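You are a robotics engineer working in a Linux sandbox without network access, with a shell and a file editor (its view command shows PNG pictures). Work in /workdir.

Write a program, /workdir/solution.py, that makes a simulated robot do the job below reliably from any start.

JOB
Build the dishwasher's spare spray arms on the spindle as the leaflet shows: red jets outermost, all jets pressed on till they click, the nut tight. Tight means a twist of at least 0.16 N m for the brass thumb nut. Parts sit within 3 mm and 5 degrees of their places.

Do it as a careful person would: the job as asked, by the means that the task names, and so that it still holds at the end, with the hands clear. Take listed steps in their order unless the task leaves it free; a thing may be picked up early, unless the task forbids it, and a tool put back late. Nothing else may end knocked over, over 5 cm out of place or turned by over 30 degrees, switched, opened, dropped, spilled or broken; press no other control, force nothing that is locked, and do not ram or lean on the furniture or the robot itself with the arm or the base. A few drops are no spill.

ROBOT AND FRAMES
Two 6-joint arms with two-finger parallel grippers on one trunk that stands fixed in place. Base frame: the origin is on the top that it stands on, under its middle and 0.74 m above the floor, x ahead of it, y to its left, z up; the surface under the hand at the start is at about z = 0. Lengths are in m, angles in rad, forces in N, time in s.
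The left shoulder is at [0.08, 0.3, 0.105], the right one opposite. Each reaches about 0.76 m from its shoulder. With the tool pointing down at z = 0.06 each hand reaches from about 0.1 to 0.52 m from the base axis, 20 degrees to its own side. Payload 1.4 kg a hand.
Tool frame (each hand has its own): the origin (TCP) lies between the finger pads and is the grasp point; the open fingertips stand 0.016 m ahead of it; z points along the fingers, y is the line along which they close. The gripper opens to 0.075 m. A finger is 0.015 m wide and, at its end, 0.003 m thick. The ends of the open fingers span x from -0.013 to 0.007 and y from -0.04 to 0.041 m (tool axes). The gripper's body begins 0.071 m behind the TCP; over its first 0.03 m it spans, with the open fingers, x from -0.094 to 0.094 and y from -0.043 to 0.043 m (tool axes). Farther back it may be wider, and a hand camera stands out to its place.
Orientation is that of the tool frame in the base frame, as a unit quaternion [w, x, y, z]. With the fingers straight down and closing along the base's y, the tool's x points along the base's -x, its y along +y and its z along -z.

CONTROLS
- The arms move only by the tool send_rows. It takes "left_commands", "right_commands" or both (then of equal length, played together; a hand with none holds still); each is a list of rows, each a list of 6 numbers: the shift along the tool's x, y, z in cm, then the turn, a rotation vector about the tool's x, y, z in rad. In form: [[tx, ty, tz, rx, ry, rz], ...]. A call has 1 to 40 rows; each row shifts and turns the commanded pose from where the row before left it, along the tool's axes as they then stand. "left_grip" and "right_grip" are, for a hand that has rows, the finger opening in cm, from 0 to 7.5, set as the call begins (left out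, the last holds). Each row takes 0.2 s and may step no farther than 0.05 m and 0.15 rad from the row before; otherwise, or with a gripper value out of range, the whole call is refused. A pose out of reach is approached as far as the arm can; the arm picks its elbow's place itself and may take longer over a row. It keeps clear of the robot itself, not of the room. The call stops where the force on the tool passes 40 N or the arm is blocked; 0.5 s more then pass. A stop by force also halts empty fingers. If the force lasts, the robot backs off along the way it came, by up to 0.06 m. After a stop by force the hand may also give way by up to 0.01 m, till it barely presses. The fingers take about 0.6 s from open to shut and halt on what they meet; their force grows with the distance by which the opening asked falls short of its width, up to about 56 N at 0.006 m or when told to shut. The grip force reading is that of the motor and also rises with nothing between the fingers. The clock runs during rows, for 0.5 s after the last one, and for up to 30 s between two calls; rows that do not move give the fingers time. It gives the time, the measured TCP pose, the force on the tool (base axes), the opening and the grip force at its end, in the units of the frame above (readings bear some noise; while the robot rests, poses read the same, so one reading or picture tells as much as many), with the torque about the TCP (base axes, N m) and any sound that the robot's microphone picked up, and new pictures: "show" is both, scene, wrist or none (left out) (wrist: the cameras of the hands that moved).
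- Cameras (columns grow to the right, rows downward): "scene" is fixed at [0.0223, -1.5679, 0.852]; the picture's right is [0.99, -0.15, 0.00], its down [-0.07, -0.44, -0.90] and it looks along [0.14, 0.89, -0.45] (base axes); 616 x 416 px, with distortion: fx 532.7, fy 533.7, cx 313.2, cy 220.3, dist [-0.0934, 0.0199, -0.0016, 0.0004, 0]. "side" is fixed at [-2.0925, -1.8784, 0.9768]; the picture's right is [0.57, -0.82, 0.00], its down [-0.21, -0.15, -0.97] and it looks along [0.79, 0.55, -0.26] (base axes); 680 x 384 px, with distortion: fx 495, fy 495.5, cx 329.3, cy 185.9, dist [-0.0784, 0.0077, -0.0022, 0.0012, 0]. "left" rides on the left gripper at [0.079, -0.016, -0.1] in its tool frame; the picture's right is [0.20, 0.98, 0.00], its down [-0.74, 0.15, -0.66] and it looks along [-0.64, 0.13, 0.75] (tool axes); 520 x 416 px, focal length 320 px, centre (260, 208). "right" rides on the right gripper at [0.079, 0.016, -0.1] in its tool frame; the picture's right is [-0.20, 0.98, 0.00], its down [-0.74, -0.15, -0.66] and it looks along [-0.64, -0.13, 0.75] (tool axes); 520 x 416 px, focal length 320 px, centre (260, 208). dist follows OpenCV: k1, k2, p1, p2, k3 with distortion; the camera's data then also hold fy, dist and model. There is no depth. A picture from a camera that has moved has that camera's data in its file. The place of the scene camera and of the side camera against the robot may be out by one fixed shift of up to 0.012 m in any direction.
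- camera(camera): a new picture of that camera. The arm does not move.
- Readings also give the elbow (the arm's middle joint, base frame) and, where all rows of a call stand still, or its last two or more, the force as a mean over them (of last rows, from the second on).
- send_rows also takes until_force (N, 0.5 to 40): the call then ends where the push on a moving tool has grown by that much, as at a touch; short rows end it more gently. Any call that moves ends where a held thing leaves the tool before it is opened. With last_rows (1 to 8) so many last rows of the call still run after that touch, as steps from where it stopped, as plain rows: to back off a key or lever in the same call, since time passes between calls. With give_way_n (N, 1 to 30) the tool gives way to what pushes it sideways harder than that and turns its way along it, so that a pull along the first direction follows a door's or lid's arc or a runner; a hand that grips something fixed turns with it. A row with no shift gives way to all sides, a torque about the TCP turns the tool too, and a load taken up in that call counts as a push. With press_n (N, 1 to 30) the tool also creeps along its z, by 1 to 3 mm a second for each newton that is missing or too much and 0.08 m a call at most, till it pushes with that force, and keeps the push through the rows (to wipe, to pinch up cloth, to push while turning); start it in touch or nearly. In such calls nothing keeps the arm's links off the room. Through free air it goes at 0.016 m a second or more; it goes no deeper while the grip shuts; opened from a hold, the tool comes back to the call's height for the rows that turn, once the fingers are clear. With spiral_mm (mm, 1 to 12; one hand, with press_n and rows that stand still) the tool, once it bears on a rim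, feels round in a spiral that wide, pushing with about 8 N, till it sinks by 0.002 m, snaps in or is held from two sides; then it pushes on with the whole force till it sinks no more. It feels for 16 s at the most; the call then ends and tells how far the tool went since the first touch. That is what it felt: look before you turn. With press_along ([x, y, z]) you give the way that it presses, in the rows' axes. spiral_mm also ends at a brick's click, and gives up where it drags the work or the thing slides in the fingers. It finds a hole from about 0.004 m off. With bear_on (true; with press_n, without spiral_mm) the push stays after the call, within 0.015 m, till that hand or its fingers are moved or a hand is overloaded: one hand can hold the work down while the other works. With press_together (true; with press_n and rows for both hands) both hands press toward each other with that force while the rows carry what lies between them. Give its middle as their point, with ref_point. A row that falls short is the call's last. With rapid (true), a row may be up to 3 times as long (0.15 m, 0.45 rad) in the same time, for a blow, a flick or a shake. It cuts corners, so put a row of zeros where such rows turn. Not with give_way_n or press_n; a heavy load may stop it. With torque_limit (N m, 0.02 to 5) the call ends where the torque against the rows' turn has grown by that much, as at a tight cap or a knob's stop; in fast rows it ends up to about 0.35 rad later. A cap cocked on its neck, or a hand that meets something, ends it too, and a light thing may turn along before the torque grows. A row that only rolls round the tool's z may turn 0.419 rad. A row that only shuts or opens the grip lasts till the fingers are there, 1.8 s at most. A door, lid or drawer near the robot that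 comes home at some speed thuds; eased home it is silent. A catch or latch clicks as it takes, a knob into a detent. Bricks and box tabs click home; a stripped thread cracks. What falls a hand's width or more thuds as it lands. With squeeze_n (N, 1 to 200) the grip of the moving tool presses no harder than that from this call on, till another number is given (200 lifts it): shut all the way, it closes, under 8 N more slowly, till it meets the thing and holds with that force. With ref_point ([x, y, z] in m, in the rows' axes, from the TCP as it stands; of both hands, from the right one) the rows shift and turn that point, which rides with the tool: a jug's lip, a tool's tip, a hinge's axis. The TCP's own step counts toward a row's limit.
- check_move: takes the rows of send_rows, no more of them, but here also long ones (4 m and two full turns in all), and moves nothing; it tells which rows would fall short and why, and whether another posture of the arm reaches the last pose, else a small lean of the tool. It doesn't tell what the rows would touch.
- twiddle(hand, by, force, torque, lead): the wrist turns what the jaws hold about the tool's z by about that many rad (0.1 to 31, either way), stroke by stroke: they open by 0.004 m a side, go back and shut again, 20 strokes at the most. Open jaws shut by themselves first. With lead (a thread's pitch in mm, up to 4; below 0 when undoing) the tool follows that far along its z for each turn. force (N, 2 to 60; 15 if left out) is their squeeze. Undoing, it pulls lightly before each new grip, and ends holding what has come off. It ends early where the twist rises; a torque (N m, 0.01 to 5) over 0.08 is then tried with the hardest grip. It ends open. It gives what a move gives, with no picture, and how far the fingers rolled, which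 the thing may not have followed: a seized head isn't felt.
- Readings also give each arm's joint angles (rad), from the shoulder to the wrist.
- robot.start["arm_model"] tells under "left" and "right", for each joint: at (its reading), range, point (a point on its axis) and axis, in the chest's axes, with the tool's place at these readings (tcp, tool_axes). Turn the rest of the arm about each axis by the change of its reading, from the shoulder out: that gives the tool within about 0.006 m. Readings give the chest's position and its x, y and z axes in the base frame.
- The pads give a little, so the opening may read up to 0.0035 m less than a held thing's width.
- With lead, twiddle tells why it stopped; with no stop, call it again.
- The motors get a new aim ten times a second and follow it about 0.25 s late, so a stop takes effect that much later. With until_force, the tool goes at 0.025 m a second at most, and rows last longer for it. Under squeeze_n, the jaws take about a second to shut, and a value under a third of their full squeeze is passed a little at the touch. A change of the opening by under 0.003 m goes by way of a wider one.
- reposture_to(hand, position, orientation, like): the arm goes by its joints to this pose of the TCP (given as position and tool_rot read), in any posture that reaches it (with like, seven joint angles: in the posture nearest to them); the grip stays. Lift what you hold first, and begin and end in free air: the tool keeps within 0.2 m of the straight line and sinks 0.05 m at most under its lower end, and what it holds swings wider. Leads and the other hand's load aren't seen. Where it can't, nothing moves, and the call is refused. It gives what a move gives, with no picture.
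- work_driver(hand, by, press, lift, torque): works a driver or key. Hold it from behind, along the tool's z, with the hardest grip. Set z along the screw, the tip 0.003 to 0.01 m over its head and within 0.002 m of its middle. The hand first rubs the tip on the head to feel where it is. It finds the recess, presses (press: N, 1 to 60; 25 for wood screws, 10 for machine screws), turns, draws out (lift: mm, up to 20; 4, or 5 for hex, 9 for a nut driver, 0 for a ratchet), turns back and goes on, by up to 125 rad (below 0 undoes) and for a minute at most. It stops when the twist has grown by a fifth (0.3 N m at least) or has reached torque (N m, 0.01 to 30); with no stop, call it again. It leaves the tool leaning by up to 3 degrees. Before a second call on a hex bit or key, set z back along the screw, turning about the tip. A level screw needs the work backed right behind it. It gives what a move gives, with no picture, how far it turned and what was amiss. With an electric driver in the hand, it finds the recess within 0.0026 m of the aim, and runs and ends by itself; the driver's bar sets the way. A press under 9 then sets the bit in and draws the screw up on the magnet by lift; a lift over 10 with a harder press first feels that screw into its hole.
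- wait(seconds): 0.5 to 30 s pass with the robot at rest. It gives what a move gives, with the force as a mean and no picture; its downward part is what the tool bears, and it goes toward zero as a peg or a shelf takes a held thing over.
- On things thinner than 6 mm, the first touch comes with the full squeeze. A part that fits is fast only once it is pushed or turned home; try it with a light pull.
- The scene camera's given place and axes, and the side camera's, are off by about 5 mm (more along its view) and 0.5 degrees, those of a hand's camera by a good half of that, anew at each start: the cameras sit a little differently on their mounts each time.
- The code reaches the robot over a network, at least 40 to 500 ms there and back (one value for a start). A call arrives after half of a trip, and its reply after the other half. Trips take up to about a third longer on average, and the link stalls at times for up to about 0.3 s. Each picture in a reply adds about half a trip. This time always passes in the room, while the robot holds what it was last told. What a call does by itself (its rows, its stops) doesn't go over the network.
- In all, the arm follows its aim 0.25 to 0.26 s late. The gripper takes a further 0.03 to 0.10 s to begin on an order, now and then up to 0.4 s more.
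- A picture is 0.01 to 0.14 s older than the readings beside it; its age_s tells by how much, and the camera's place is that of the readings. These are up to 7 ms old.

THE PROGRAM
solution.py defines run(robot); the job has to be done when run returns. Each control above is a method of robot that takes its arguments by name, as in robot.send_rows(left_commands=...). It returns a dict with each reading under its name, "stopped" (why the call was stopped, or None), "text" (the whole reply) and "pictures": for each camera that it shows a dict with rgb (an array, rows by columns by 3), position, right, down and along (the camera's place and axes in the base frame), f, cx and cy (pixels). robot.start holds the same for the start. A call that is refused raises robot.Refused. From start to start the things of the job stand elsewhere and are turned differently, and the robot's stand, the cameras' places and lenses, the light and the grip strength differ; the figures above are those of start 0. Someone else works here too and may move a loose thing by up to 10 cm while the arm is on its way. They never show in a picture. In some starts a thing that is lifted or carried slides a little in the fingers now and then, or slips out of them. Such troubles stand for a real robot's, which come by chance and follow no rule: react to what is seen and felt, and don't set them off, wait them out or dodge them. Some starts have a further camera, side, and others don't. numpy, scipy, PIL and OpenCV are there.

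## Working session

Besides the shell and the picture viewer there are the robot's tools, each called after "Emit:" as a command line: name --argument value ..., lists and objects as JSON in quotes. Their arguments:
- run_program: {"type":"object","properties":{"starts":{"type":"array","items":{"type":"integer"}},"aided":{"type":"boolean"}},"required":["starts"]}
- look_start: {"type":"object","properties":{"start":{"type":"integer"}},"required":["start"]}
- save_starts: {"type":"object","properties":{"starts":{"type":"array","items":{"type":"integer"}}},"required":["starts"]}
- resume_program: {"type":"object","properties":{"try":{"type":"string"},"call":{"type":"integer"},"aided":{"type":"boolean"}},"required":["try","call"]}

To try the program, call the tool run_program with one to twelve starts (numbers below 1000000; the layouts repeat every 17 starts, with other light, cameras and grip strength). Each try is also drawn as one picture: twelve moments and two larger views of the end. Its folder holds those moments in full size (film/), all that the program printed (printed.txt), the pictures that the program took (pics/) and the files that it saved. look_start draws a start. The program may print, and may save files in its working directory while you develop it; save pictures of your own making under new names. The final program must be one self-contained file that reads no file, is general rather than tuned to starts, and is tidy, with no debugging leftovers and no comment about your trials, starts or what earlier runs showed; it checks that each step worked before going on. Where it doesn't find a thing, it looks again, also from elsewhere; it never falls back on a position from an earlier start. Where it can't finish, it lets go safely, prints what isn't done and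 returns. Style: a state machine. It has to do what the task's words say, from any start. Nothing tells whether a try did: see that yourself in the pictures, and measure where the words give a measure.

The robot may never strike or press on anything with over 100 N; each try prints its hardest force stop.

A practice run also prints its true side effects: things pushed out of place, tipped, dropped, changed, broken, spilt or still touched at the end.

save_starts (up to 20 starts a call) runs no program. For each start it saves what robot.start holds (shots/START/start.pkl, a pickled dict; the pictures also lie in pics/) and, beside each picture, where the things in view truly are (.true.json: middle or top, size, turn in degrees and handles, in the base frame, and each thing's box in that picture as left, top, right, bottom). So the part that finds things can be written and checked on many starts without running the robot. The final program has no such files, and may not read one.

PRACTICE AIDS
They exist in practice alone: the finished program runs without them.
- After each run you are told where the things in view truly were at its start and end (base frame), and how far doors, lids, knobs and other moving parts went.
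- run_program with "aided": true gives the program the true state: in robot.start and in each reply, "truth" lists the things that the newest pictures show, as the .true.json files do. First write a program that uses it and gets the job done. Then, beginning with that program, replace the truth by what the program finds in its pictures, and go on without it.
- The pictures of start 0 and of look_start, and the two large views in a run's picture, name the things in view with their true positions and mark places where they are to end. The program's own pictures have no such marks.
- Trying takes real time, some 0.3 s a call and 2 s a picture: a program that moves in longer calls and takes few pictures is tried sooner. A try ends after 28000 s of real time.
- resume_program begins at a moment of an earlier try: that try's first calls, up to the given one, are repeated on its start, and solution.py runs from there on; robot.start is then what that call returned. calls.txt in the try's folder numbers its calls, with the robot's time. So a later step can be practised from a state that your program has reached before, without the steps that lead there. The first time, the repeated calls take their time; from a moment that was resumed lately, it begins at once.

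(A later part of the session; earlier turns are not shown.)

Emit:
run_program --starts '[41,54,64,65,66,67,68,70,71,72,77,79]' --aided true

```text
start 41: the program ran to its end; ended at 2245 s after 773 calls; force stops 0; side effects: none; picture: runs/036_start41/film.png
truly, at the start (base frame, m): slide ring middle [0.095, 0.15, 0.005], turned 155.0 degrees; wide wash arm middle [0.272, 0.207, 0.016], turned -91.0 degrees; spacer bush middle [0.453, 0.038, 0.011], turned 87.0 degrees; thin rinse arm middle [0.179, -0.183, 0.01], turned 83.0 degrees; brass thumb nut middle [0.346, -0.183, 0.011], turned 103.0 degrees; wash jet middle [0.354, 0.397, 0.008], turned 36.0 degrees; wash jet middle [0.411, 0.385, 0.011], turned -75.0 degrees; wash jet middle [0.468, 0.223, 0.011], turned 13.0 degrees; wash jet middle [0.412, 0.317, 0.011], turned -11.0 degrees; drive jet middle [0.369, 0.191, 0.011], turned -172.0 degrees; drive jet middle [0.159, 0.206, 0.008], turned 126.0 degrees; rinse jet middle [0.417, -0.085, 0.011], turned -53.0 degrees; rinse jet middle [0.376, -0.015, 0.011], turned 54.0 degrees; rinse jet middle [0.494, -0.076, 0.011], turned 180.0 degrees; rinse jet middle [0.358, 0.097, 0.011], turned 117.0 degrees; rack tag middle [0.474, 0.453, 0.02], turned -90.0 degrees
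truly, at the end (base frame, m): slide ring middle [0.389, 0.04, 0.034], turned 142.0 degrees; wide wash arm middle [0.389, 0.04, 0.051], turned -89.0 degrees; spacer bush middle [0.389, 0.04, 0.072], turned 27.0 degrees; thin rinse arm middle [0.389, 0.04, 0.09], turned -179.0 degrees; brass thumb nut middle [0.389, 0.04, 0.107], turned 163.0 degrees; wash jet middle [0.388, 0.133, 0.064], turned 30.0 degrees; wash jet middle [0.391, -0.053, 0.064], turned -110.0 degrees; wash jet middle [0.39, -0.015, 0.064], turned -83.0 degrees; wash jet middle [0.389, 0.095, 0.064], turned -101.0 degrees; drive jet middle [0.391, -0.091, 0.064], turned -144.0 degrees; drive jet middle [0.388, 0.171, 0.064], turned 24.0 degrees; rinse jet middle [0.501, 0.041, 0.101], turned 30.0 degrees; rinse jet middle [0.327, 0.039, 0.101], turned 133.0 degrees; rinse jet middle [0.277, 0.039, 0.101], turned 149.0 degrees; rinse jet middle [0.451, 0.041, 0.101], turned 167.0 degrees; face gasket middle [0.179, -0.575, 0.014], turned -90.0 degrees
the blue wash jet didn't click
the blue wash jet didn't click
the spacer bush doesn't lie as it seemed to
the spacer bush on its side isn't where it was
the spacer bush isn't where it was
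the thin rinse arm isn't where it was
stopped: stopped in row 19 (left hand): the held thing left the tool; the commanded pose is now the measured one
done
clock 2244.9 cpu 179 calls 773

start 54: the program ran to its end; ended at 2656 s after 861 calls; force stops 0; side effects: none; picture: runs/036_start54/film.png
truly, at the start (base frame, m): slide ring middle [0.439, 0.276, 0.008], turned -148.0 degrees; wide wash arm middle [0.248, 0.124, 0.016], turned 97.0 degrees; spacer bush middle [0.368, -0.24, 0.011], turned -87.0 degrees; thin rinse arm middle [0.408, -0.423, 0.01], turned 3.0 degrees; brass thumb nut middle [0.3, -0.169, 0.011], turned 55.0 degrees; wash jet middle [0.369, 0.266, 0.011], turned 86.0 degrees; wash jet middle [0.113, -0.061, 0.008], turned -30.0 degrees; wash jet middle [0.348, -0.181, 0.011], turned -9.0 degrees; wash jet middle [0.071, 0.053, 0.008], turned -123.0 degrees; drive jet middle [0.332, 0.187, 0.011], turned 169.0 degrees; drive jet middle [0.468, 0.207, 0.011], turned 15.0 degrees; rack tag middle [0.424, 0.353, 0.02], turned -90.0 degrees; push pin middle [0.359, 0.385, 0.024], turned -90.0 degrees; rack tag middle [0.424, 0.395, 0.02], turned -90.0 degrees; push pin middle [0.309, 0.385, 0.024], turned -90.0 degrees; top rail middle [0.319, 0.443, 0.009], turned 0.0 degrees
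truly, at the end (base frame, m): slide ring middle [0.339, -0.06, 0.034], turned 148.0 degrees; wide wash arm middle [0.339, -0.06, 0.051], turned 93.0 degrees; spacer bush middle [0.339, -0.06, 0.072], turned 34.0 degrees; thin rinse arm middle [0.339, -0.06, 0.09], turned -1.0 degrees; brass thumb nut middle [0.339, -0.06, 0.107], turned 130.0 degrees; wash jet middle [0.334, 0.033, 0.064], turned -3.0 degrees; wash jet middle [0.336, -0.005, 0.064], turned 96.0 degrees; drive jet middle [0.332, 0.071, 0.064], turned -82.0 degrees; rinse jet middle [0.227, -0.057, 0.101], turned -148.0 degrees; rinse jet middle [0.451, -0.062, 0.101], turned 69.0 degrees; rinse jet middle [0.277, -0.058, 0.101], turned 80.0 degrees; push pin middle [0.309, 0.385, 0.024], turned -90.0 degrees; top rail middle [0.319, 0.443, 0.009], turned 0.0 degrees; top rail middle [0.319, 0.495, 0.009], turned 0.0 degrees; spray face middle [0.219, -0.67, 0.008], turned -90.0 degrees; face gasket middle [0.129, -0.675, 0.014], turned -90.0 degrees
the blue wash jet didn't click
the spacer bush isn't where it was
done
clock 2656.3 cpu 184 calls 861

start 64: the program ran to its end; ended at 1875 s after 666 calls; force stops 0; side effects: none; picture: runs/036_start64/film.png
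truly, at the start (base frame, m): slide ring middle [0.367, 0.334, 0.008], turned 62.0 degrees; wide wash arm middle [0.13, 0.115, 0.015], turned 3.0 degrees; spacer bush middle [0.187, -0.23, 0.011], turned -31.0 degrees; thin rinse arm middle [0.152, -0.087, 0.013], turned 2.0 degrees; brass thumb nut middle [0.255, -0.023, 0.011], turned -176.0 degrees; wash jet middle [0.497, 0.27, 0.008], turned 132.0 degrees; wash jet middle [0.408, 0.268, 0.011], turned -126.0 degrees; drive jet middle [0.313, 0.053, 0.011], turned 101.0 degrees; drive jet middle [0.343, 0.188, 0.011], turned 56.0 degrees; rinse jet middle [0.478, -0.274, 0.009], turned 28.0 degrees; rinse jet middle [0.314, -0.234, 0.011], turned 106.0 degrees; rinse jet middle [0.101, -0.137, 0.008], turned 109.0 degrees; rack tag middle [0.424, 0.403, 0.02], turned -90.0 degrees; push pin middle [0.359, 0.435, 0.024], turned -90.0 degrees; rack tag middle [0.424, 0.445, 0.02], turned -90.0 degrees; push pin middle [0.309, 0.435, 0.024], turned -90.0 degrees
truly, at the end (base frame, m): slide ring middle [0.339, -0.01, 0.034], turned -65.0 degrees; wide wash arm middle [0.339, -0.01, 0.051], turned 90.0 degrees; spacer bush middle [0.339, -0.01, 0.072], turned 0.0 degrees; thin rinse arm middle [0.339, -0.01, 0.09], turned 0.0 degrees; brass thumb nut middle [0.339, -0.01, 0.107], turned 116.0 degrees; wash jet middle [0.339, -0.065, 0.064], turned 152.0 degrees; wash jet middle [0.339, 0.083, 0.064], turned -27.0 degrees; wash jet middle [0.339, -0.103, 0.064], turned 165.0 degrees; drive jet middle [0.34, -0.141, 0.064], turned 106.0 degrees; drive jet middle [0.338, 0.121, 0.064], turned -15.0 degrees; rinse jet middle [0.227, -0.01, 0.101], turned 143.0 degrees; rinse jet middle [0.451, -0.01, 0.101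], turned 87.0 degrees; rinse jet middle [0.277, -0.01, 0.101], turned 78.0 degrees; push pin middle [0.209, 0.435, 0.024], turned -90.0 degrees; push pin middle [0.259, 0.435, 0.024], turned -90.0 degrees; push pin middle [0.309, 0.435, 0.024], turned -90.0 degrees
the blue wash jet didn't click
done
clock 1874.8 cpu 145 calls 666

start 65: the program ran to its end; ended at 2039 s after 741 calls; force stops 0; side effects: none; picture: runs/036_start65/film.png
truly, at the start (base frame, m): slide ring middle [0.418, -0.002, 0.008], turned 135.0 degrees; wide wash arm middle [0.236, 0.106, 0.016], turned 2.0 degrees; spacer bush middle [0.151, -0.15, 0.008], turned 16.0 degrees; thin rinse arm middle [0.367, -0.121, 0.013], turned -176.0 degrees; brass thumb nut middle [0.334, -0.218, 0.011], turned -57.0 degrees; wash jet middle [0.356, 0.012, 0.011], turned 21.0 degrees; wash jet middle [0.23, -0.182, 0.011], turned -24.0 degrees; wash jet middle [0.197, 0.208, 0.008], turned 173.0 degrees; wash jet middle [0.423, 0.227, 0.011], turned 139.0 degrees; drive jet middle [0.272, 0.194, 0.011], turned 169.0 degrees; rinse jet middle [0.547, -0.295, 0.008], turned 107.0 degrees; rinse jet middle [0.264, -0.252, 0.011], turned -45.0 degrees; rinse jet middle [0.504, -0.205, 0.011], turned 104.0 degrees; rinse jet middle [0.504, -0.43, 0.008], turned 103.0 degrees; push pin middle [0.409, 0.385, 0.024], turned -90.0 degrees; push pin middle [0.359, 0.385, 0.024], turned -90.0 degrees
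truly, at the end (base frame, m): wide wash arm middle [0.389, -0.06, 0.051], turned -90.0 degrees; spacer bush middle [0.389, -0.06, 0.072], turned 32.0 degrees; thin rinse arm middle [0.389, -0.06, 0.09], turned -180.0 degrees; brass thumb nut middle [0.389, -0.06, 0.107], turned -19.0 degrees; wash jet middle [0.388, -0.005, 0.064], turned 110.0 degrees; wash jet middle [0.389, -0.153, 0.064], turned 79.0 degrees; wash jet middle [0.389, -0.115, 0.064], turned 176.0 degrees; wash jet middle [0.388, 0.033, 0.064], turned 50.0 degrees; drive jet middle [0.388, 0.071, 0.064], turned 87.0 degrees; drive jet middle [0.39, -0.191, 0.064], turned -95.0 degrees; rinse jet middle [0.501, -0.059, 0.101], turned 36.0 degrees; rinse jet middle [0.277, -0.06, 0.101], turned 17.0 degrees; rinse jet middle [0.451, -0.059, 0.101], turned 60.0 degrees; rinse jet middle [0.327, -0.06, 0.101], turned 117.0 degrees; top rail middle [0.369, 0.495, 0.009], turned 0.0 degrees; top rail middle [0.369, 0.443, 0.009], turned 0.0 degrees
the wide wash arm isn't where it was
stopped: a pose was out of reach
the wide wash arm has slipped from the fingers
the blue wash jet didn't click
the yellow rinse jet didn't click
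the yellow rinse jet didn't click
the yellow rinse jet isn't where it was
the yellow rinse jet didn't click
the yellow rinse jet didn't click
done
clock 2038.6 cpu 138 calls 741

start 66: the program ran to its end; ended at 2101 s after 671 calls; force stops 0; side effects: none; picture: runs/036_start66/film.png
truly, at the start (base frame, m): slide ring middle [0.378, 0.195, 0.008], turned 144.0 degrees; wide wash arm middle [0.177, 0.202, 0.016], turned -77.0 degrees; spacer bush middle [0.209, 0.01, 0.011], turned 6.0 degrees; thin rinse arm middle [0.127, -0.134, 0.012], turned -21.0 degrees; brass thumb nut middle [0.388, -0.244, 0.011], turned -33.0 degrees; wash jet middle [0.374, 0.386, 0.011], turned -14.0 degrees; wash jet middle [0.416, 0.063, 0.011], turned -151.0 degrees; wash jet middle [0.3, 0.264, 0.011], turned 97.0 degrees; wash jet middle [0.489, 0.337, 0.008], turned -23.0 degrees; drive jet middle [0.377, 0.25, 0.011], turned -115.0 degrees; drive jet middle [0.356, 0.432, 0.011], turned 11.0 degrees; rack tag middle [0.424, 0.503, 0.02], turned -90.0 degrees; rubber bumper middle [0.319, -0.525, 0.016], turned -90.0 degrees; rack tag middle [0.424, 0.545, 0.02], turned -90.0 degrees; spray arm set leaflet middle [0.586, 0.09, 0.133], turned -90.0 degrees; spray face middle [0.219, -0.52, 0.008], turned -90.0 degrees
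truly, at the end (base frame, m): wide wash arm middle [0.339, 0.09, 0.051], turned -90.0 degrees; spacer bush middle [0.339, 0.09, 0.072], turned 46.0 degrees; thin rinse arm middle [0.339, 0.09, 0.09], turned -1.0 degrees; brass thumb nut middle [0.339, 0.09, 0.107], turned 64.0 degrees; wash jet middle [0.339, 0.035, 0.064], turned -58.0 degrees; wash jet middle [0.339, 0.145, 0.064], turned 119.0 degrees; wash jet middle [0.339, -0.003, 0.064], turned 45.0 degrees; wash jet middle [0.339, 0.183, 0.064], turned 159.0 degrees; drive jet middle [0.339, -0.041, 0.064], turned -125.0 degrees; drive jet middle [0.339, 0.221, 0.064], turned -10.0 degrees; rinse jet middle [0.277, 0.091, 0.101], turned 113.0 degrees; rinse jet middle [0.401, 0.088, 0.101], turned 49.0 degrees; rinse jet middle [0.451, 0.087, 0.101], turned -47.0 degrees; rinse jet middle [0.227, 0.092, 0.101], turned 20.0 degrees; spray face middle [0.219, -0.52, 0.008], turned -90.0 degrees; face gasket middle [0.129, -0.525, 0.014], turned -90.0 degrees
the red drive jet doesn't lie as it seemed to
done
clock 2101.3 cpu 145 calls 671

start 67: the program ran to its end; ended at 1862 s after 634 calls; force stops 0; side effects: none; picture: runs/036_start67/film.png
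truly, at the start (base frame, m): slide ring middle [0.455, 0.02, 0.008], turned -131.0 degrees; wide wash arm middle [0.161, 0.242, 0.013], turned 97.0 degrees; spacer bush middle [0.337, -0.216, 0.011], turned -140.0 degrees; thin rinse arm middle [0.183, -0.151, 0.01], turned -87.0 degrees; brass thumb nut middle [0.284, -0.035, 0.011], turned 156.0 degrees; wash jet middle [0.419, 0.23, 0.011], turned -150.0 degrees; wash jet middle [0.278, 0.103, 0.011], turned 6.0 degrees; wash jet middle [0.237, 0.276, 0.011], turned 150.0 degrees; drive jet middle [0.281, 0.191, 0.011], turned -130.0 degrees; drive jet middle [0.434, -0.042, 0.011], turned 73.0 degrees; rinse jet middle [0.328, -0.032, 0.011], turned 2.0 degrees; rinse jet middle [0.478, -0.166, 0.011], turned 170.0 degrees; rinse jet middle [0.307, -0.11, 0.011], turned 103.0 degrees; rinse jet middle [0.387, -0.051, 0.011], turned 19.0 degrees; rack tag middle [0.474, 0.453, 0.02], turned -90.0 degrees; push pin middle [0.409, 0.485, 0.024], turned -90.0 degrees
truly, at the end (base frame, m): slide ring middle [0.389, 0.04, 0.034], turned -177.0 degrees; wide wash arm middle [0.389, 0.04, 0.051], turned 90.0 degrees; spacer bush middle [0.389, 0.04, 0.072], turned -125.0 degrees; thin rinse arm middle [0.389, 0.04, 0.09], turned -1.0 degrees; brass thumb nut middle [0.389, 0.04, 0.107], turned -129.0 degrees; wash jet middle [0.39, -0.015, 0.064], turned 157.0 degrees; wash jet middle [0.388, 0.133, 0.064], turned -100.0 degrees; wash jet middle [0.39, -0.053, 0.064], turned 38.0 degrees; wash jet middle [0.389, 0.095, 0.064], turned 30.0 degrees; drive jet middle [0.388, 0.171, 0.064], turned -138.0 degrees; drive jet middle [0.39, -0.091, 0.064], turned -166.0 degrees; rinse jet middle [0.451, 0.039, 0.101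], turned 4.0 degrees; rinse jet middle [0.277, 0.042, 0.101], turned 178.0 degrees; rinse jet middle [0.501, 0.038, 0.101], turned 141.0 degrees; rinse jet middle [0.327, 0.041, 0.101], turned 99.0 degrees; push pin middle [0.259, 0.485, 0.024], turned -90.0 degrees
done
clock 1862.3 cpu 139 calls 634

start 68: the program ran to its end; ended at 1691 s after 608 calls; force stops 0; side effects: none; picture: runs/036_start68/film.png
truly, at the start (base frame, m): slide ring middle [0.399, 0.206, 0.008], turned -128.0 degrees; wide wash arm middle [0.215, 0.001, 0.016], turned 159.0 degrees; spacer bush middle [0.489, -0.436, 0.008], turned 86.0 degrees; thin rinse arm middle [0.17, -0.227, 0.013], turned -94.0 degrees; brass thumb nut middle [0.356, -0.238, 0.011], turned 13.0 degrees; wash jet middle [0.301, 0.184, 0.011], turned 164.0 degrees; wash jet middle [0.439, 0.008, 0.011], turned -169.0 degrees; wash jet middle [0.406, 0.092, 0.011], turned -116.0 degrees; wash jet middle [0.426, -0.176, 0.011], turned 172.0 degrees; drive jet middle [0.472, 0.143, 0.011], turned 143.0 degrees; drive jet middle [0.421, -0.125, 0.011], turned -151.0 degrees; rinse jet middle [0.299, -0.452, 0.011], turned 18.0 degrees; rinse jet middle [0.431, -0.079, 0.011], turned 98.0 degrees; rinse jet middle [0.331, -0.417, 0.011], turned 180.0 degrees; rinse jet middle [0.282, -0.39, 0.011], turned -10.0 degrees; rack tag middle [0.424, 0.303, 0.02], turned -90.0 degrees
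truly, at the end (base frame, m): slide ring middle [0.339, -0.11, 0.034], turned 168.0 degrees; wide wash arm middle [0.339, -0.11, 0.051], turned 90.0 degrees; spacer bush middle [0.339, -0.11, 0.072], turned 131.0 degrees; thin rinse arm middle [0.339, -0.11, 0.09], turned 178.0 degrees; brass thumb nut middle [0.339, -0.11, 0.107], turned 80.0 degrees; wash jet middle [0.339, -0.017, 0.064], turned 97.0 degrees; wash jet middle [0.339, -0.165, 0.064], turned -164.0 degrees; wash jet middle [0.339, -0.055, 0.064], turned -152.0 degrees; wash jet middle [0.34, -0.203, 0.064], turned -120.0 degrees; drive jet middle [0.338, 0.021, 0.064], turned -14.0 degrees; drive jet middle [0.34, -0.241, 0.064], turned -130.0 degrees; rinse jet middle [0.277, -0.108, 0.101], turned 69.0 degrees; rinse jet middle [0.401, -0.112, 0.101], turned 166.0 degrees; rinse jet middle [0.227, -0.107, 0.101], turned 160.0 degrees; rinse jet middle [0.451, -0.113, 0.101], turned 20.0 degrees; push pin middle [0.209, 0.335, 0.024], turned -90.0 degrees
done
clock 1690.5 cpu 129 calls 608

start 70: the program ran to its end; ended at 1998 s after 694 calls; force stops 0; side effects: none; picture: runs/036_start70/film.png
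truly, at the start (base frame, m): slide ring middle [0.374, 0.252, 0.008], turned -118.0 degrees; wide wash arm middle [0.445, 0.428, 0.016], turned 173.0 degrees; spacer bush middle [0.433, -0.227, 0.011], turned -17.0 degrees; thin rinse arm middle [0.201, -0.09, 0.012], turned 96.0 degrees; brass thumb nut middle [0.327, -0.233, 0.011], turned 11.0 degrees; wash jet middle [0.401, 0.196, 0.011], turned -42.0 degrees; wash jet middle [0.361, 0.14, 0.011], turned 42.0 degrees; wash jet middle [0.308, 0.05, 0.011], turned 54.0 degrees; wash jet middle [0.446, 0.109, 0.011], turned 113.0 degrees; drive jet middle [0.346, 0.196, 0.011], turned -116.0 degrees; drive jet middle [0.44, 0.152, 0.011], turned 49.0 degrees; rinse jet middle [0.463, -0.269, 0.008], turned 4.0 degrees; rinse jet middle [0.512, 0.105, 0.011], turned 124.0 degrees; rack tag middle [0.474, 0.503, 0.02], turned -90.0 degrees; push pin middle [0.409, 0.535, 0.024], turned -90.0 degrees; rubber bumper middle [0.369, -0.525, 0.016], turned -90.0 degrees
truly, at the end (base frame, m): wide wash arm middle [0.389, 0.09, 0.051], turned 89.0 degrees; spacer bush middle [0.389, 0.09, 0.072], turned 59.0 degrees; thin rinse arm middle [0.389, 0.09, 0.09], turned 179.0 degrees; brass thumb nut middle [0.389, 0.09, 0.107], turned 93.0 degrees; wash jet middle [0.39, 0.145, 0.064], turned -144.0 degrees; wash jet middle [0.388, -0.003, 0.064], turned 42.0 degrees; wash jet middle [0.388, 0.035, 0.064], turned 32.0 degrees; wash jet middle [0.39, 0.183, 0.064], turned -4.0 degrees; drive jet middle [0.387, -0.041, 0.064], turned 166.0 degrees; drive jet middle [0.391, 0.221, 0.064], turned -59.0 degrees; rinse jet middle [0.327, 0.091, 0.101], turned -50.0 degrees; rinse jet middle [0.501, 0.089, 0.101], turned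 81.0 degrees; rinse jet middle [0.451, 0.089, 0.101], turned 159.0 degrees; face gasket middle [0.179, -0.525, 0.014], turned -90.0 degrees; push pin middle [0.259, 0.535, 0.024], turned -90.0 degrees; spray face middle [0.269, -0.52, 0.008], turned -90.0 degrees
the blue wash jet isn't where it was
the yellow rinse jet didn't click
the yellow rinse jet didn't click
the fingers didn't get the brass thumb nut
done
clock 1998.3 cpu 157 calls 694

start 71: the program ran to its end; ended at 1813 s after 626 calls; force stops 0; side effects: none; picture: runs/036_start71/film.png
truly, at the start (base frame, m): slide ring middle [0.439, 0.276, 0.008], turned -148.0 degrees; wide wash arm middle [0.248, 0.124, 0.016], turned 97.0 degrees; spacer bush middle [0.368, -0.24, 0.011], turned -87.0 degrees; thin rinse arm middle [0.408, -0.423, 0.01], turned 3.0 degrees; brass thumb nut middle [0.3, -0.169, 0.011], turned 55.0 degrees; wash jet middle [0.369, 0.266, 0.011], turned 86.0 degrees; wash jet middle [0.113, -0.061, 0.008], turned -30.0 degrees; wash jet middle [0.348, -0.181, 0.011], turned -9.0 degrees; wash jet middle [0.071, 0.053, 0.008], turned -123.0 degrees; drive jet middle [0.332, 0.187, 0.011], turned 169.0 degrees; drive jet middle [0.468, 0.207, 0.011], turned 15.0 degrees; rinse jet middle [0.201, -0.194, 0.011], turned -148.0 degrees; rinse jet middle [0.114, -0.207, 0.008], turned 6.0 degrees; rinse jet middle [0.159, 0.067, 0.009], turned -58.0 degrees; rack tag middle [0.424, 0.353, 0.02], turned -90.0 degrees; push pin middle [0.359, 0.385, 0.024], turned -90.0 degrees
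truly, at the end (base frame, m): slide ring middle [0.339, -0.06, 0.034], turned 159.0 degrees; wide wash arm middle [0.339, -0.06, 0.051], turned 89.0 degrees; spacer bush middle [0.339, -0.06, 0.072], turned 14.0 degrees; thin rinse arm middle [0.339, -0.06, 0.09], turned -1.0 degrees; brass thumb nut middle [0.339, -0.06, 0.107], turned 130.0 degrees; wash jet middle [0.34, 0.033, 0.064], turned -3.0 degrees; wash jet middle [0.34, -0.005, 0.064], turned -10.0 degrees; wash jet middle [0.338, -0.115, 0.064], turned 95.0 degrees; wash jet middle [0.338, -0.153, 0.064], turned -31.0 degrees; drive jet middle [0.337, -0.191, 0.064], turned 166.0 degrees; drive jet middle [0.341, 0.071, 0.064], turned -81.0 degrees; rinse jet middle [0.227, -0.058, 0.101], turned -148.0 degrees; rinse jet middle [0.451, -0.062, 0.101], turned 80.0 degrees; rinse jet middle [0.401, -0.061, 0.101], turned -136.0 degrees; rinse jet middle [0.277, -0.059, 0.101], turned 79.0 degrees; push pin middle [0.209, 0.385, 0.024], turned -90.0 degrees
the spacer bush isn't where it was
done
clock 1813.4 cpu 148 calls 626

start 72: the program ran to its end; ended at 2145 s after 727 calls; force stops 0; side effects: none; picture: runs/036_start72/film.png
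truly, at the start (base frame, m): slide ring middle [0.331, 0.377, 0.008], turned -8.0 degrees; wide wash arm middle [0.257, 0.211, 0.016], turned -89.0 degrees; spacer bush middle [0.281, -0.046, 0.011], turned -75.0 degrees; thin rinse arm middle [0.209, -0.202, 0.013], turned -179.0 degrees; brass thumb nut middle [0.424, -0.134, 0.011], turned -92.0 degrees; wash jet middle [0.376, 0.096, 0.011], turned 116.0 degrees; wash jet middle [0.346, -0.011, 0.011], turned -49.0 degrees; wash jet middle [0.304, 0.03, 0.011], turned 176.0 degrees; wash jet middle [0.415, 0.367, 0.011], turned 32.0 degrees; drive jet middle [0.417, 0.229, 0.011], turned -61.0 degrees; rinse jet middle [0.336, -0.26, 0.011], turned 174.0 degrees; rinse jet middle [0.364, 0.146, 0.011], turned 63.0 degrees; rinse jet middle [0.38, -0.075, 0.011], turned 167.0 degrees; rack tag middle [0.474, 0.453, 0.02], turned -90.0 degrees; push pin middle [0.409, 0.485, 0.024], turned -90.0 degrees; push pin middle [0.359, 0.485, 0.024], turned -90.0 degrees
truly, at the end (base frame, m): wide wash arm middle [0.389, 0.04, 0.051], turned -89.0 degrees; spacer bush middle [0.389, 0.04, 0.072], turned -119.0 degrees; thin rinse arm middle [0.389, 0.04, 0.09], turned -1.0 degrees; brass thumb nut middle [0.389, 0.04, 0.107], turned -130.0 degrees; wash jet middle [0.391, -0.053, 0.064], turned 132.0 degrees; wash jet middle [0.39, -0.015, 0.064], turned -162.0 degrees; drive jet middle [0.392, -0.091, 0.064], turned 100.0 degrees; rinse jet middle [0.501, 0.039, 0.101], turned 1.0 degrees; rinse jet middle [0.277, 0.041, 0.101], turned 164.0 degrees; rinse jet middle [0.451, 0.039, 0.101], turned -19.0 degrees; rinse jet middle [0.327, 0.041, 0.101], turned -73.0 degrees; push pin middle [0.259, 0.485, 0.024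], turned -90.0 degrees; push pin middle [0.309, 0.485, 0.024], turned -90.0 degrees; face gasket middle [0.179, -0.575, 0.014], turned -90.0 degrees; spray face middle [0.269, -0.57, 0.008], turned -90.0 degrees; push pin middle [0.359, 0.485, 0.024], turned -90.0 degrees
the slide ring isn't where it was
the blue wash jet isn't where it was
the blue wash jet didn't click
the thin rinse arm has shifted in the fingers
done
clock 2144.9 cpu 160 calls 727

start 77: the program ran to its end; ended at 1908 s after 660 calls; force stops 0; side effects: none; picture: runs/036_start77/film.png
truly, at the start (base frame, m): slide ring middle [0.454, 0.255, 0.008], turned 77.0 degrees; wide wash arm middle [0.14, 0.075, 0.013], turned -96.0 degrees; spacer bush middle [0.503, -0.366, 0.011], turned 35.0 degrees; thin rinse arm middle [0.508, -0.31, 0.013], turned -177.0 degrees; brass thumb nut middle [0.297, -0.047, 0.011], turned -104.0 degrees; wash jet middle [0.317, 0.088, 0.011], turned -45.0 degrees; wash jet middle [0.505, 0.083, 0.011], turned 117.0 degrees; wash jet middle [0.527, 0.22, 0.01], turned 12.0 degrees; wash jet middle [0.507, -0.084, 0.011], turned -112.0 degrees; drive jet middle [0.382, 0.014, 0.011], turned 24.0 degrees; drive jet middle [0.5, -0.126, 0.011], turned 40.0 degrees; rinse jet middle [0.367, -0.237, 0.011], turned 134.0 degrees; rinse jet middle [0.34, -0.171, 0.011], turned -174.0 degrees; rinse jet middle [0.231, -0.303, 0.011], turned 158.0 degrees; rinse jet middle [0.169, -0.264, 0.008], turned -123.0 degrees; push pin middle [0.409, 0.385, 0.024], turned -90.0 degrees
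truly, at the end (base frame, m): wide wash arm middle [0.389, -0.06, 0.051], turned -89.0 degrees; spacer bush middle [0.389, -0.06, 0.072], turned 134.0 degrees; thin rinse arm middle [0.389, -0.06, 0.09], turned -180.0 degrees; brass thumb nut middle [0.389, -0.06, 0.107], turned -81.0 degrees; wash jet middle [0.39, -0.153, 0.064], turned -45.0 degrees; wash jet middle [0.389, -0.005, 0.064], turned 78.0 degrees; wash jet middle [0.389, 0.033, 0.064], turned -170.0 degrees; wash jet middle [0.39, -0.115, 0.064], turned -82.0 degrees; drive jet middle [0.388, 0.071, 0.064], turned -9.0 degrees; drive jet middle [0.391, -0.191, 0.064], turned 42.0 degrees; rinse jet middle [0.501, -0.06, 0.101], turned 81.0 degrees; rinse jet middle [0.451, -0.06, 0.101], turned -172.0 degrees; rinse jet middle [0.327, -0.06, 0.101], turned -161.0 degrees; rinse jet middle [0.277, -0.06, 0.101], turned -85.0 degrees; push pin middle [0.259, 0.385, 0.024], turned -90.0 degrees; push pin middle [0.309, 0.385, 0.024], turned -90.0 degrees
the red drive jet isn't where it was
stopped: stopped in row 14 (right hand): the held thing left the tool; the commanded pose is now the measured one
the thin rinse arm has slipped from the fingers
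done
clock 1907.5 cpu 132 calls 660

start 79: the program ran to its end; ended at 1785 s after 569 calls; force stops 0; side effects: none; picture: runs/036_start79/film.png
truly, at the start (base frame, m): slide ring middle [0.448, -0.124, 0.008], turned 106.0 degrees; wide wash arm middle [0.185, -0.117, 0.016], turned -163.0 degrees; spacer bush middle [0.344, -0.315, 0.011], turned 48.0 degrees; thin rinse arm middle [0.185, -0.482, 0.012], turned 62.0 degrees; brass thumb nut middle [0.495, -0.526, 0.011], turned -77.0 degrees; wash jet middle [0.391, -0.157, 0.011], turned 94.0 degrees; wash jet middle [0.456, -0.285, 0.011], turned 154.0 degrees; drive jet middle [0.472, -0.186, 0.011], turned 29.0 degrees; drive jet middle [0.336, 0.031, 0.011], turned -120.0 degrees; rinse jet middle [0.379, -0.445, 0.011], turned 68.0 degrees; rinse jet middle [0.395, -0.368, 0.011], turned -52.0 degrees; top rail middle [0.369, 0.295, 0.009], turned 0.0 degrees; top rail middle [0.369, 0.243, 0.009], turned 0.0 degrees; push pin middle [0.409, 0.185, 0.024], turned -90.0 degrees; rack tag middle [0.474, 0.195, 0.02], turned -90.0 degrees; rack tag middle [0.474, 0.153, 0.02], turned -90.0 degrees
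truly, at the end (base frame, m): slide ring middle [0.389, -0.26, 0.034], turned 82.0 degrees; wide wash arm middle [0.389, -0.259, 0.051], turned -90.0 degrees; spacer bush middle [0.389, -0.26, 0.072], turned 25.0 degrees; thin rinse arm middle [0.389, -0.26, 0.09], turned 180.0 degrees; brass thumb nut middle [0.389, -0.26, 0.107], turned -17.0 degrees; wash jet middle [0.389, -0.352, 0.064], turned -86.0 degrees; drive jet middle [0.389, -0.39, 0.064], turned -55.0 degrees; drive jet middle [0.389, -0.128, 0.064], turned -59.0 degrees; rinse jet middle [0.277, -0.259, 0.101], turned -124.0 degrees; rinse jet middle [0.501, -0.26, 0.101], turned 66.0 degrees; rinse jet middle [0.327, -0.26, 0.101], turned -64.0 degrees; shot glass rack middle [0.369, 0.47, 0.033], turned -90.0 degrees; long divider middle [0.369, 0.645, 0.03], turned 0.0 degrees; top rail middle [0.369, 0.295, 0.009], turned 0.0 degrees; long divider middle [0.369, 0.681, 0.03], turned 0.0 degrees; top rail middle [0.369, 0.243, 0.009], turned 0.0 degrees
done
clock 1785.0 cpu 126 calls 569
```

```bash
cd /workdir; for s in 54 68 66 72; do echo "== $s"; awk '/ INSPECT/{f=1} f' runs/036_start$s/log.txt | grep -v settle | cut -c1-150 | tail -32; done
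```

```text
== 54
#785 t=2428 cpu=172 CHOOSE
#785 t=2428 cpu=172 INSPECT
      look #789 spindle [(array([ 0.5, -1.3]), 0.66)] arms [('thin', -0.7, [(-1.0, 0)]), ('wide', 92.4, [(93.0, 0)])] new []
#789 t=2439 cpu=173 TURN_ARM
      look #794 spindle [(array([-0.5,  0.6]), 0.65)] arms [('wide', 93.7, [(93.0, 0)])] new []
      look #801 spindle [(array([ 0.5, -0.9]), 0.7)] arms [('wide', 92.2, [(92.0, 0)])] new []
#801 t=2479 cpu=175 CHOOSE
#801 t=2479 cpu=175 INSPECT
      look #805 spindle [(array([-0.3, -1.1]), 0.69)] arms [('thin', -1.4, [(-2.0, 0)]), ('wide', 92.7, [(92.0, 0)])] new []
#805 t=2488 cpu=175 TURN_ARM
      look #809 spindle [(array([-0.8,  0.1]), 0.63)] arms [('thin', -1.8, [(-2.0, 0)]), ('wide', 92.7, [(92.0, 0)])] new []
      look #815 spindle [(array([ 0.1, -0.4]), 0.61)] arms [('thin', -0.9, [(-1.0, 0)]), ('wide', 92.6, [(92.0, 0)])] new []
#815 t=2515 cpu=177 CHOOSE
#815 t=2515 cpu=177 INSPECT
#815 t=2515 cpu=177 TURN_ARM
      look #820 spindle [(array([-0., -0.]), 0.66)] arms [('wide', 92.8, [(92.0, 0)])] new []
      look #827 spindle [(array([ 0.5, -0.7]), 0.74)] arms [('wide', 92.1, [(92.0, 0)])] new []
#827 t=2552 cpu=179 CHOOSE
#827 t=2552 cpu=179 INSPECT
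      look #831 spindle [(array([-0.3, -0.6]), 0.69)] arms [('thin', -2.0, [(-2.0, 0)]), ('wide', 92.7, [(92.0, 0)])] new []
#831 t=2564 cpu=180 TURN_ARM
      look #836 spindle [(array([-0.5, -0.1]), 0.65)] arms [('thin', -2.0, [(-2.0, 0)]), ('wide', 92.2, [(92.0, 0)])] new []
      look #843 spindle [(array([ 0.1, -0.3]), 0.63)] arms [('thin', -1.2, [(-1.0, 0)]), ('wide', 92.5, [(92.0, 0)])] new []
#843 t=2601 cpu=181 CHOOSE
#843 t=2601 cpu=181 INSPECT
#843 t=2601 cpu=181 TURN_ARM
      look #848 spindle [(array([-0.5,  0.7]), 0.68)] arms [('wide', 93.0, [(92.0, 0)])] new []
      look #855 spindle [] arms [('wide', 92.9, [(93.0, 0)])] new []
#855 t=2638 cpu=183 CHOOSE
#855 t=2638 cpu=183 INSPECT
      look #859 spindle [(array([ 0.2, -0.9]), 0.73)] arms [('thin', -0.8, [(-1.0, 0)]), ('wide', 93.8, [(93.0, 0)])] new []
!!! done
== 68
#564 t=1584 cpu=124 INSPECT
#564 t=1584 cpu=124 TURN_ARM
      look #568 spindle [(array([-0.7,  0.6]), 0.56)] arms [('thin', -2.0, [(178.0, 0)]), ('wide', 90.4, [(90.0, 0)])] new []
      look #574 spindle [(array([ 0.2, -0.2]), 0.56)] arms [('thin', -1.5, [(178.0, 0)]), ('wide', 89.9, [(90.0, 0)])] new []
#574 t=1608 cpu=125 CHOOSE
#574 t=1608 cpu=125 INSPECT
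#574 t=1608 cpu=125 TURN_ARM
      look #578 spindle [] arms [('thin', -1.1, [(178.0, 0)]), ('wide', 90.2, [(90.0, 0)])] new []
      look #585 spindle [] arms [('thin', -1.6, [(178.0, 0)]), ('wide', 89.7, [(90.0, 0)])] new []
#585 t=1635 cpu=126 CHOOSE
#585 t=1635 cpu=126 INSPECT
#585 t=1635 cpu=126 TURN_ARM
      look #589 spindle [(array([-0.3, -0.1]), 0.56)] arms [('thin', -1.0, [(178.0, 0)]), ('wide', 90.1, [(90.0, 0)])] new []
      look #595 spindle [(array([-1. ,  0.7]), 0.56)] arms [('thin', -1.6, [(178.0, 0)]), ('wide', 90.2, [(90.0, 0)])] new []
#595 t=1658 cpu=128 CHOOSE
#595 t=1658 cpu=128 INSPECT
#595 t=1658 cpu=128 TURN_ARM
      look #599 spindle [] arms [('thin', -1.1, [(178.0, 0)]), ('wide', 89.9, [(90.0, 0)])] new []
      look #606 spindle [(array([-0.5, -0.2]), 0.55)] arms [('thin', -1.5, [(178.0, 0)]), ('wide', 89.9, [(90.0, 0)])] new []
#606 t=1685 cpu=129 CHOOSE
#606 t=1685 cpu=129 INSPECT
!!! done
== 66
#644 t=2009 cpu=142 INSPECT
#644 t=2009 cpu=142 TURN_ARM
      look #651 spindle [] arms [('thin', -85.7, [(-86.0, 0)]), ('wide', 276.0, [(-90.0, 0)])] new []
      look #658 spindle [] arms [('thin', -40.9, [(-42.0, 0)])] new []
#658 t=2061 cpu=143 CHOOSE
#658 t=2061 cpu=143 INSPECT
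#658 t=2061 cpu=143 TURN_ARM
      look #662 spindle [(array([-0.6,  0.9]), 0.64)] arms [('thin', -41.8, [(-42.0, 0)]), ('wide', 269.7, [(-90.0, 0)])] new []
      look #669 spindle [(array([-0.6, -0.1]), 0.63)] arms [('thin', -0.9, [(-1.0, 0)]), ('wide', 270.3, [(-90.0, 0)])] new []
#669 t=2095 cpu=145 CHOOSE
#669 t=2095 cpu=145 INSPECT
!!! done
== 72
#725 t=2136 cpu=160 INSPECT
!!! done
```

```bash
cd /workdir; ls; wc src/*; cat mk.sh
```

```text
__pycache__
bak
dev
mk.sh
pics
runs
shots
solution.py
src
start0
   125    608   5288 src/a_base.py
   288   1579  13837 src/b_hand.py
    71    494   3722 src/c_parts.py
   311   2417  17832 src/d_vision.py
   409   2500  21293 src/e_bench.py
   458   3107  24476 src/f_plan.py
   611   3259  30123 src/g_job.py
  2273  13964 116571 total
#!/bin/sh
# ./mk.sh final | dev [resume.pkl]
cd /workdir
if [ "$1" = final ]; then cat src/*.py > solution.py; else cat src/*.py dev/rec.py > solution.py; [ -n "$2" ] && sed -i "s|^RESUME=None|RESUME='/workdir/$2'|" solution.py; fi
python3 -m py_compile solution.py && wc -l solution.py
```

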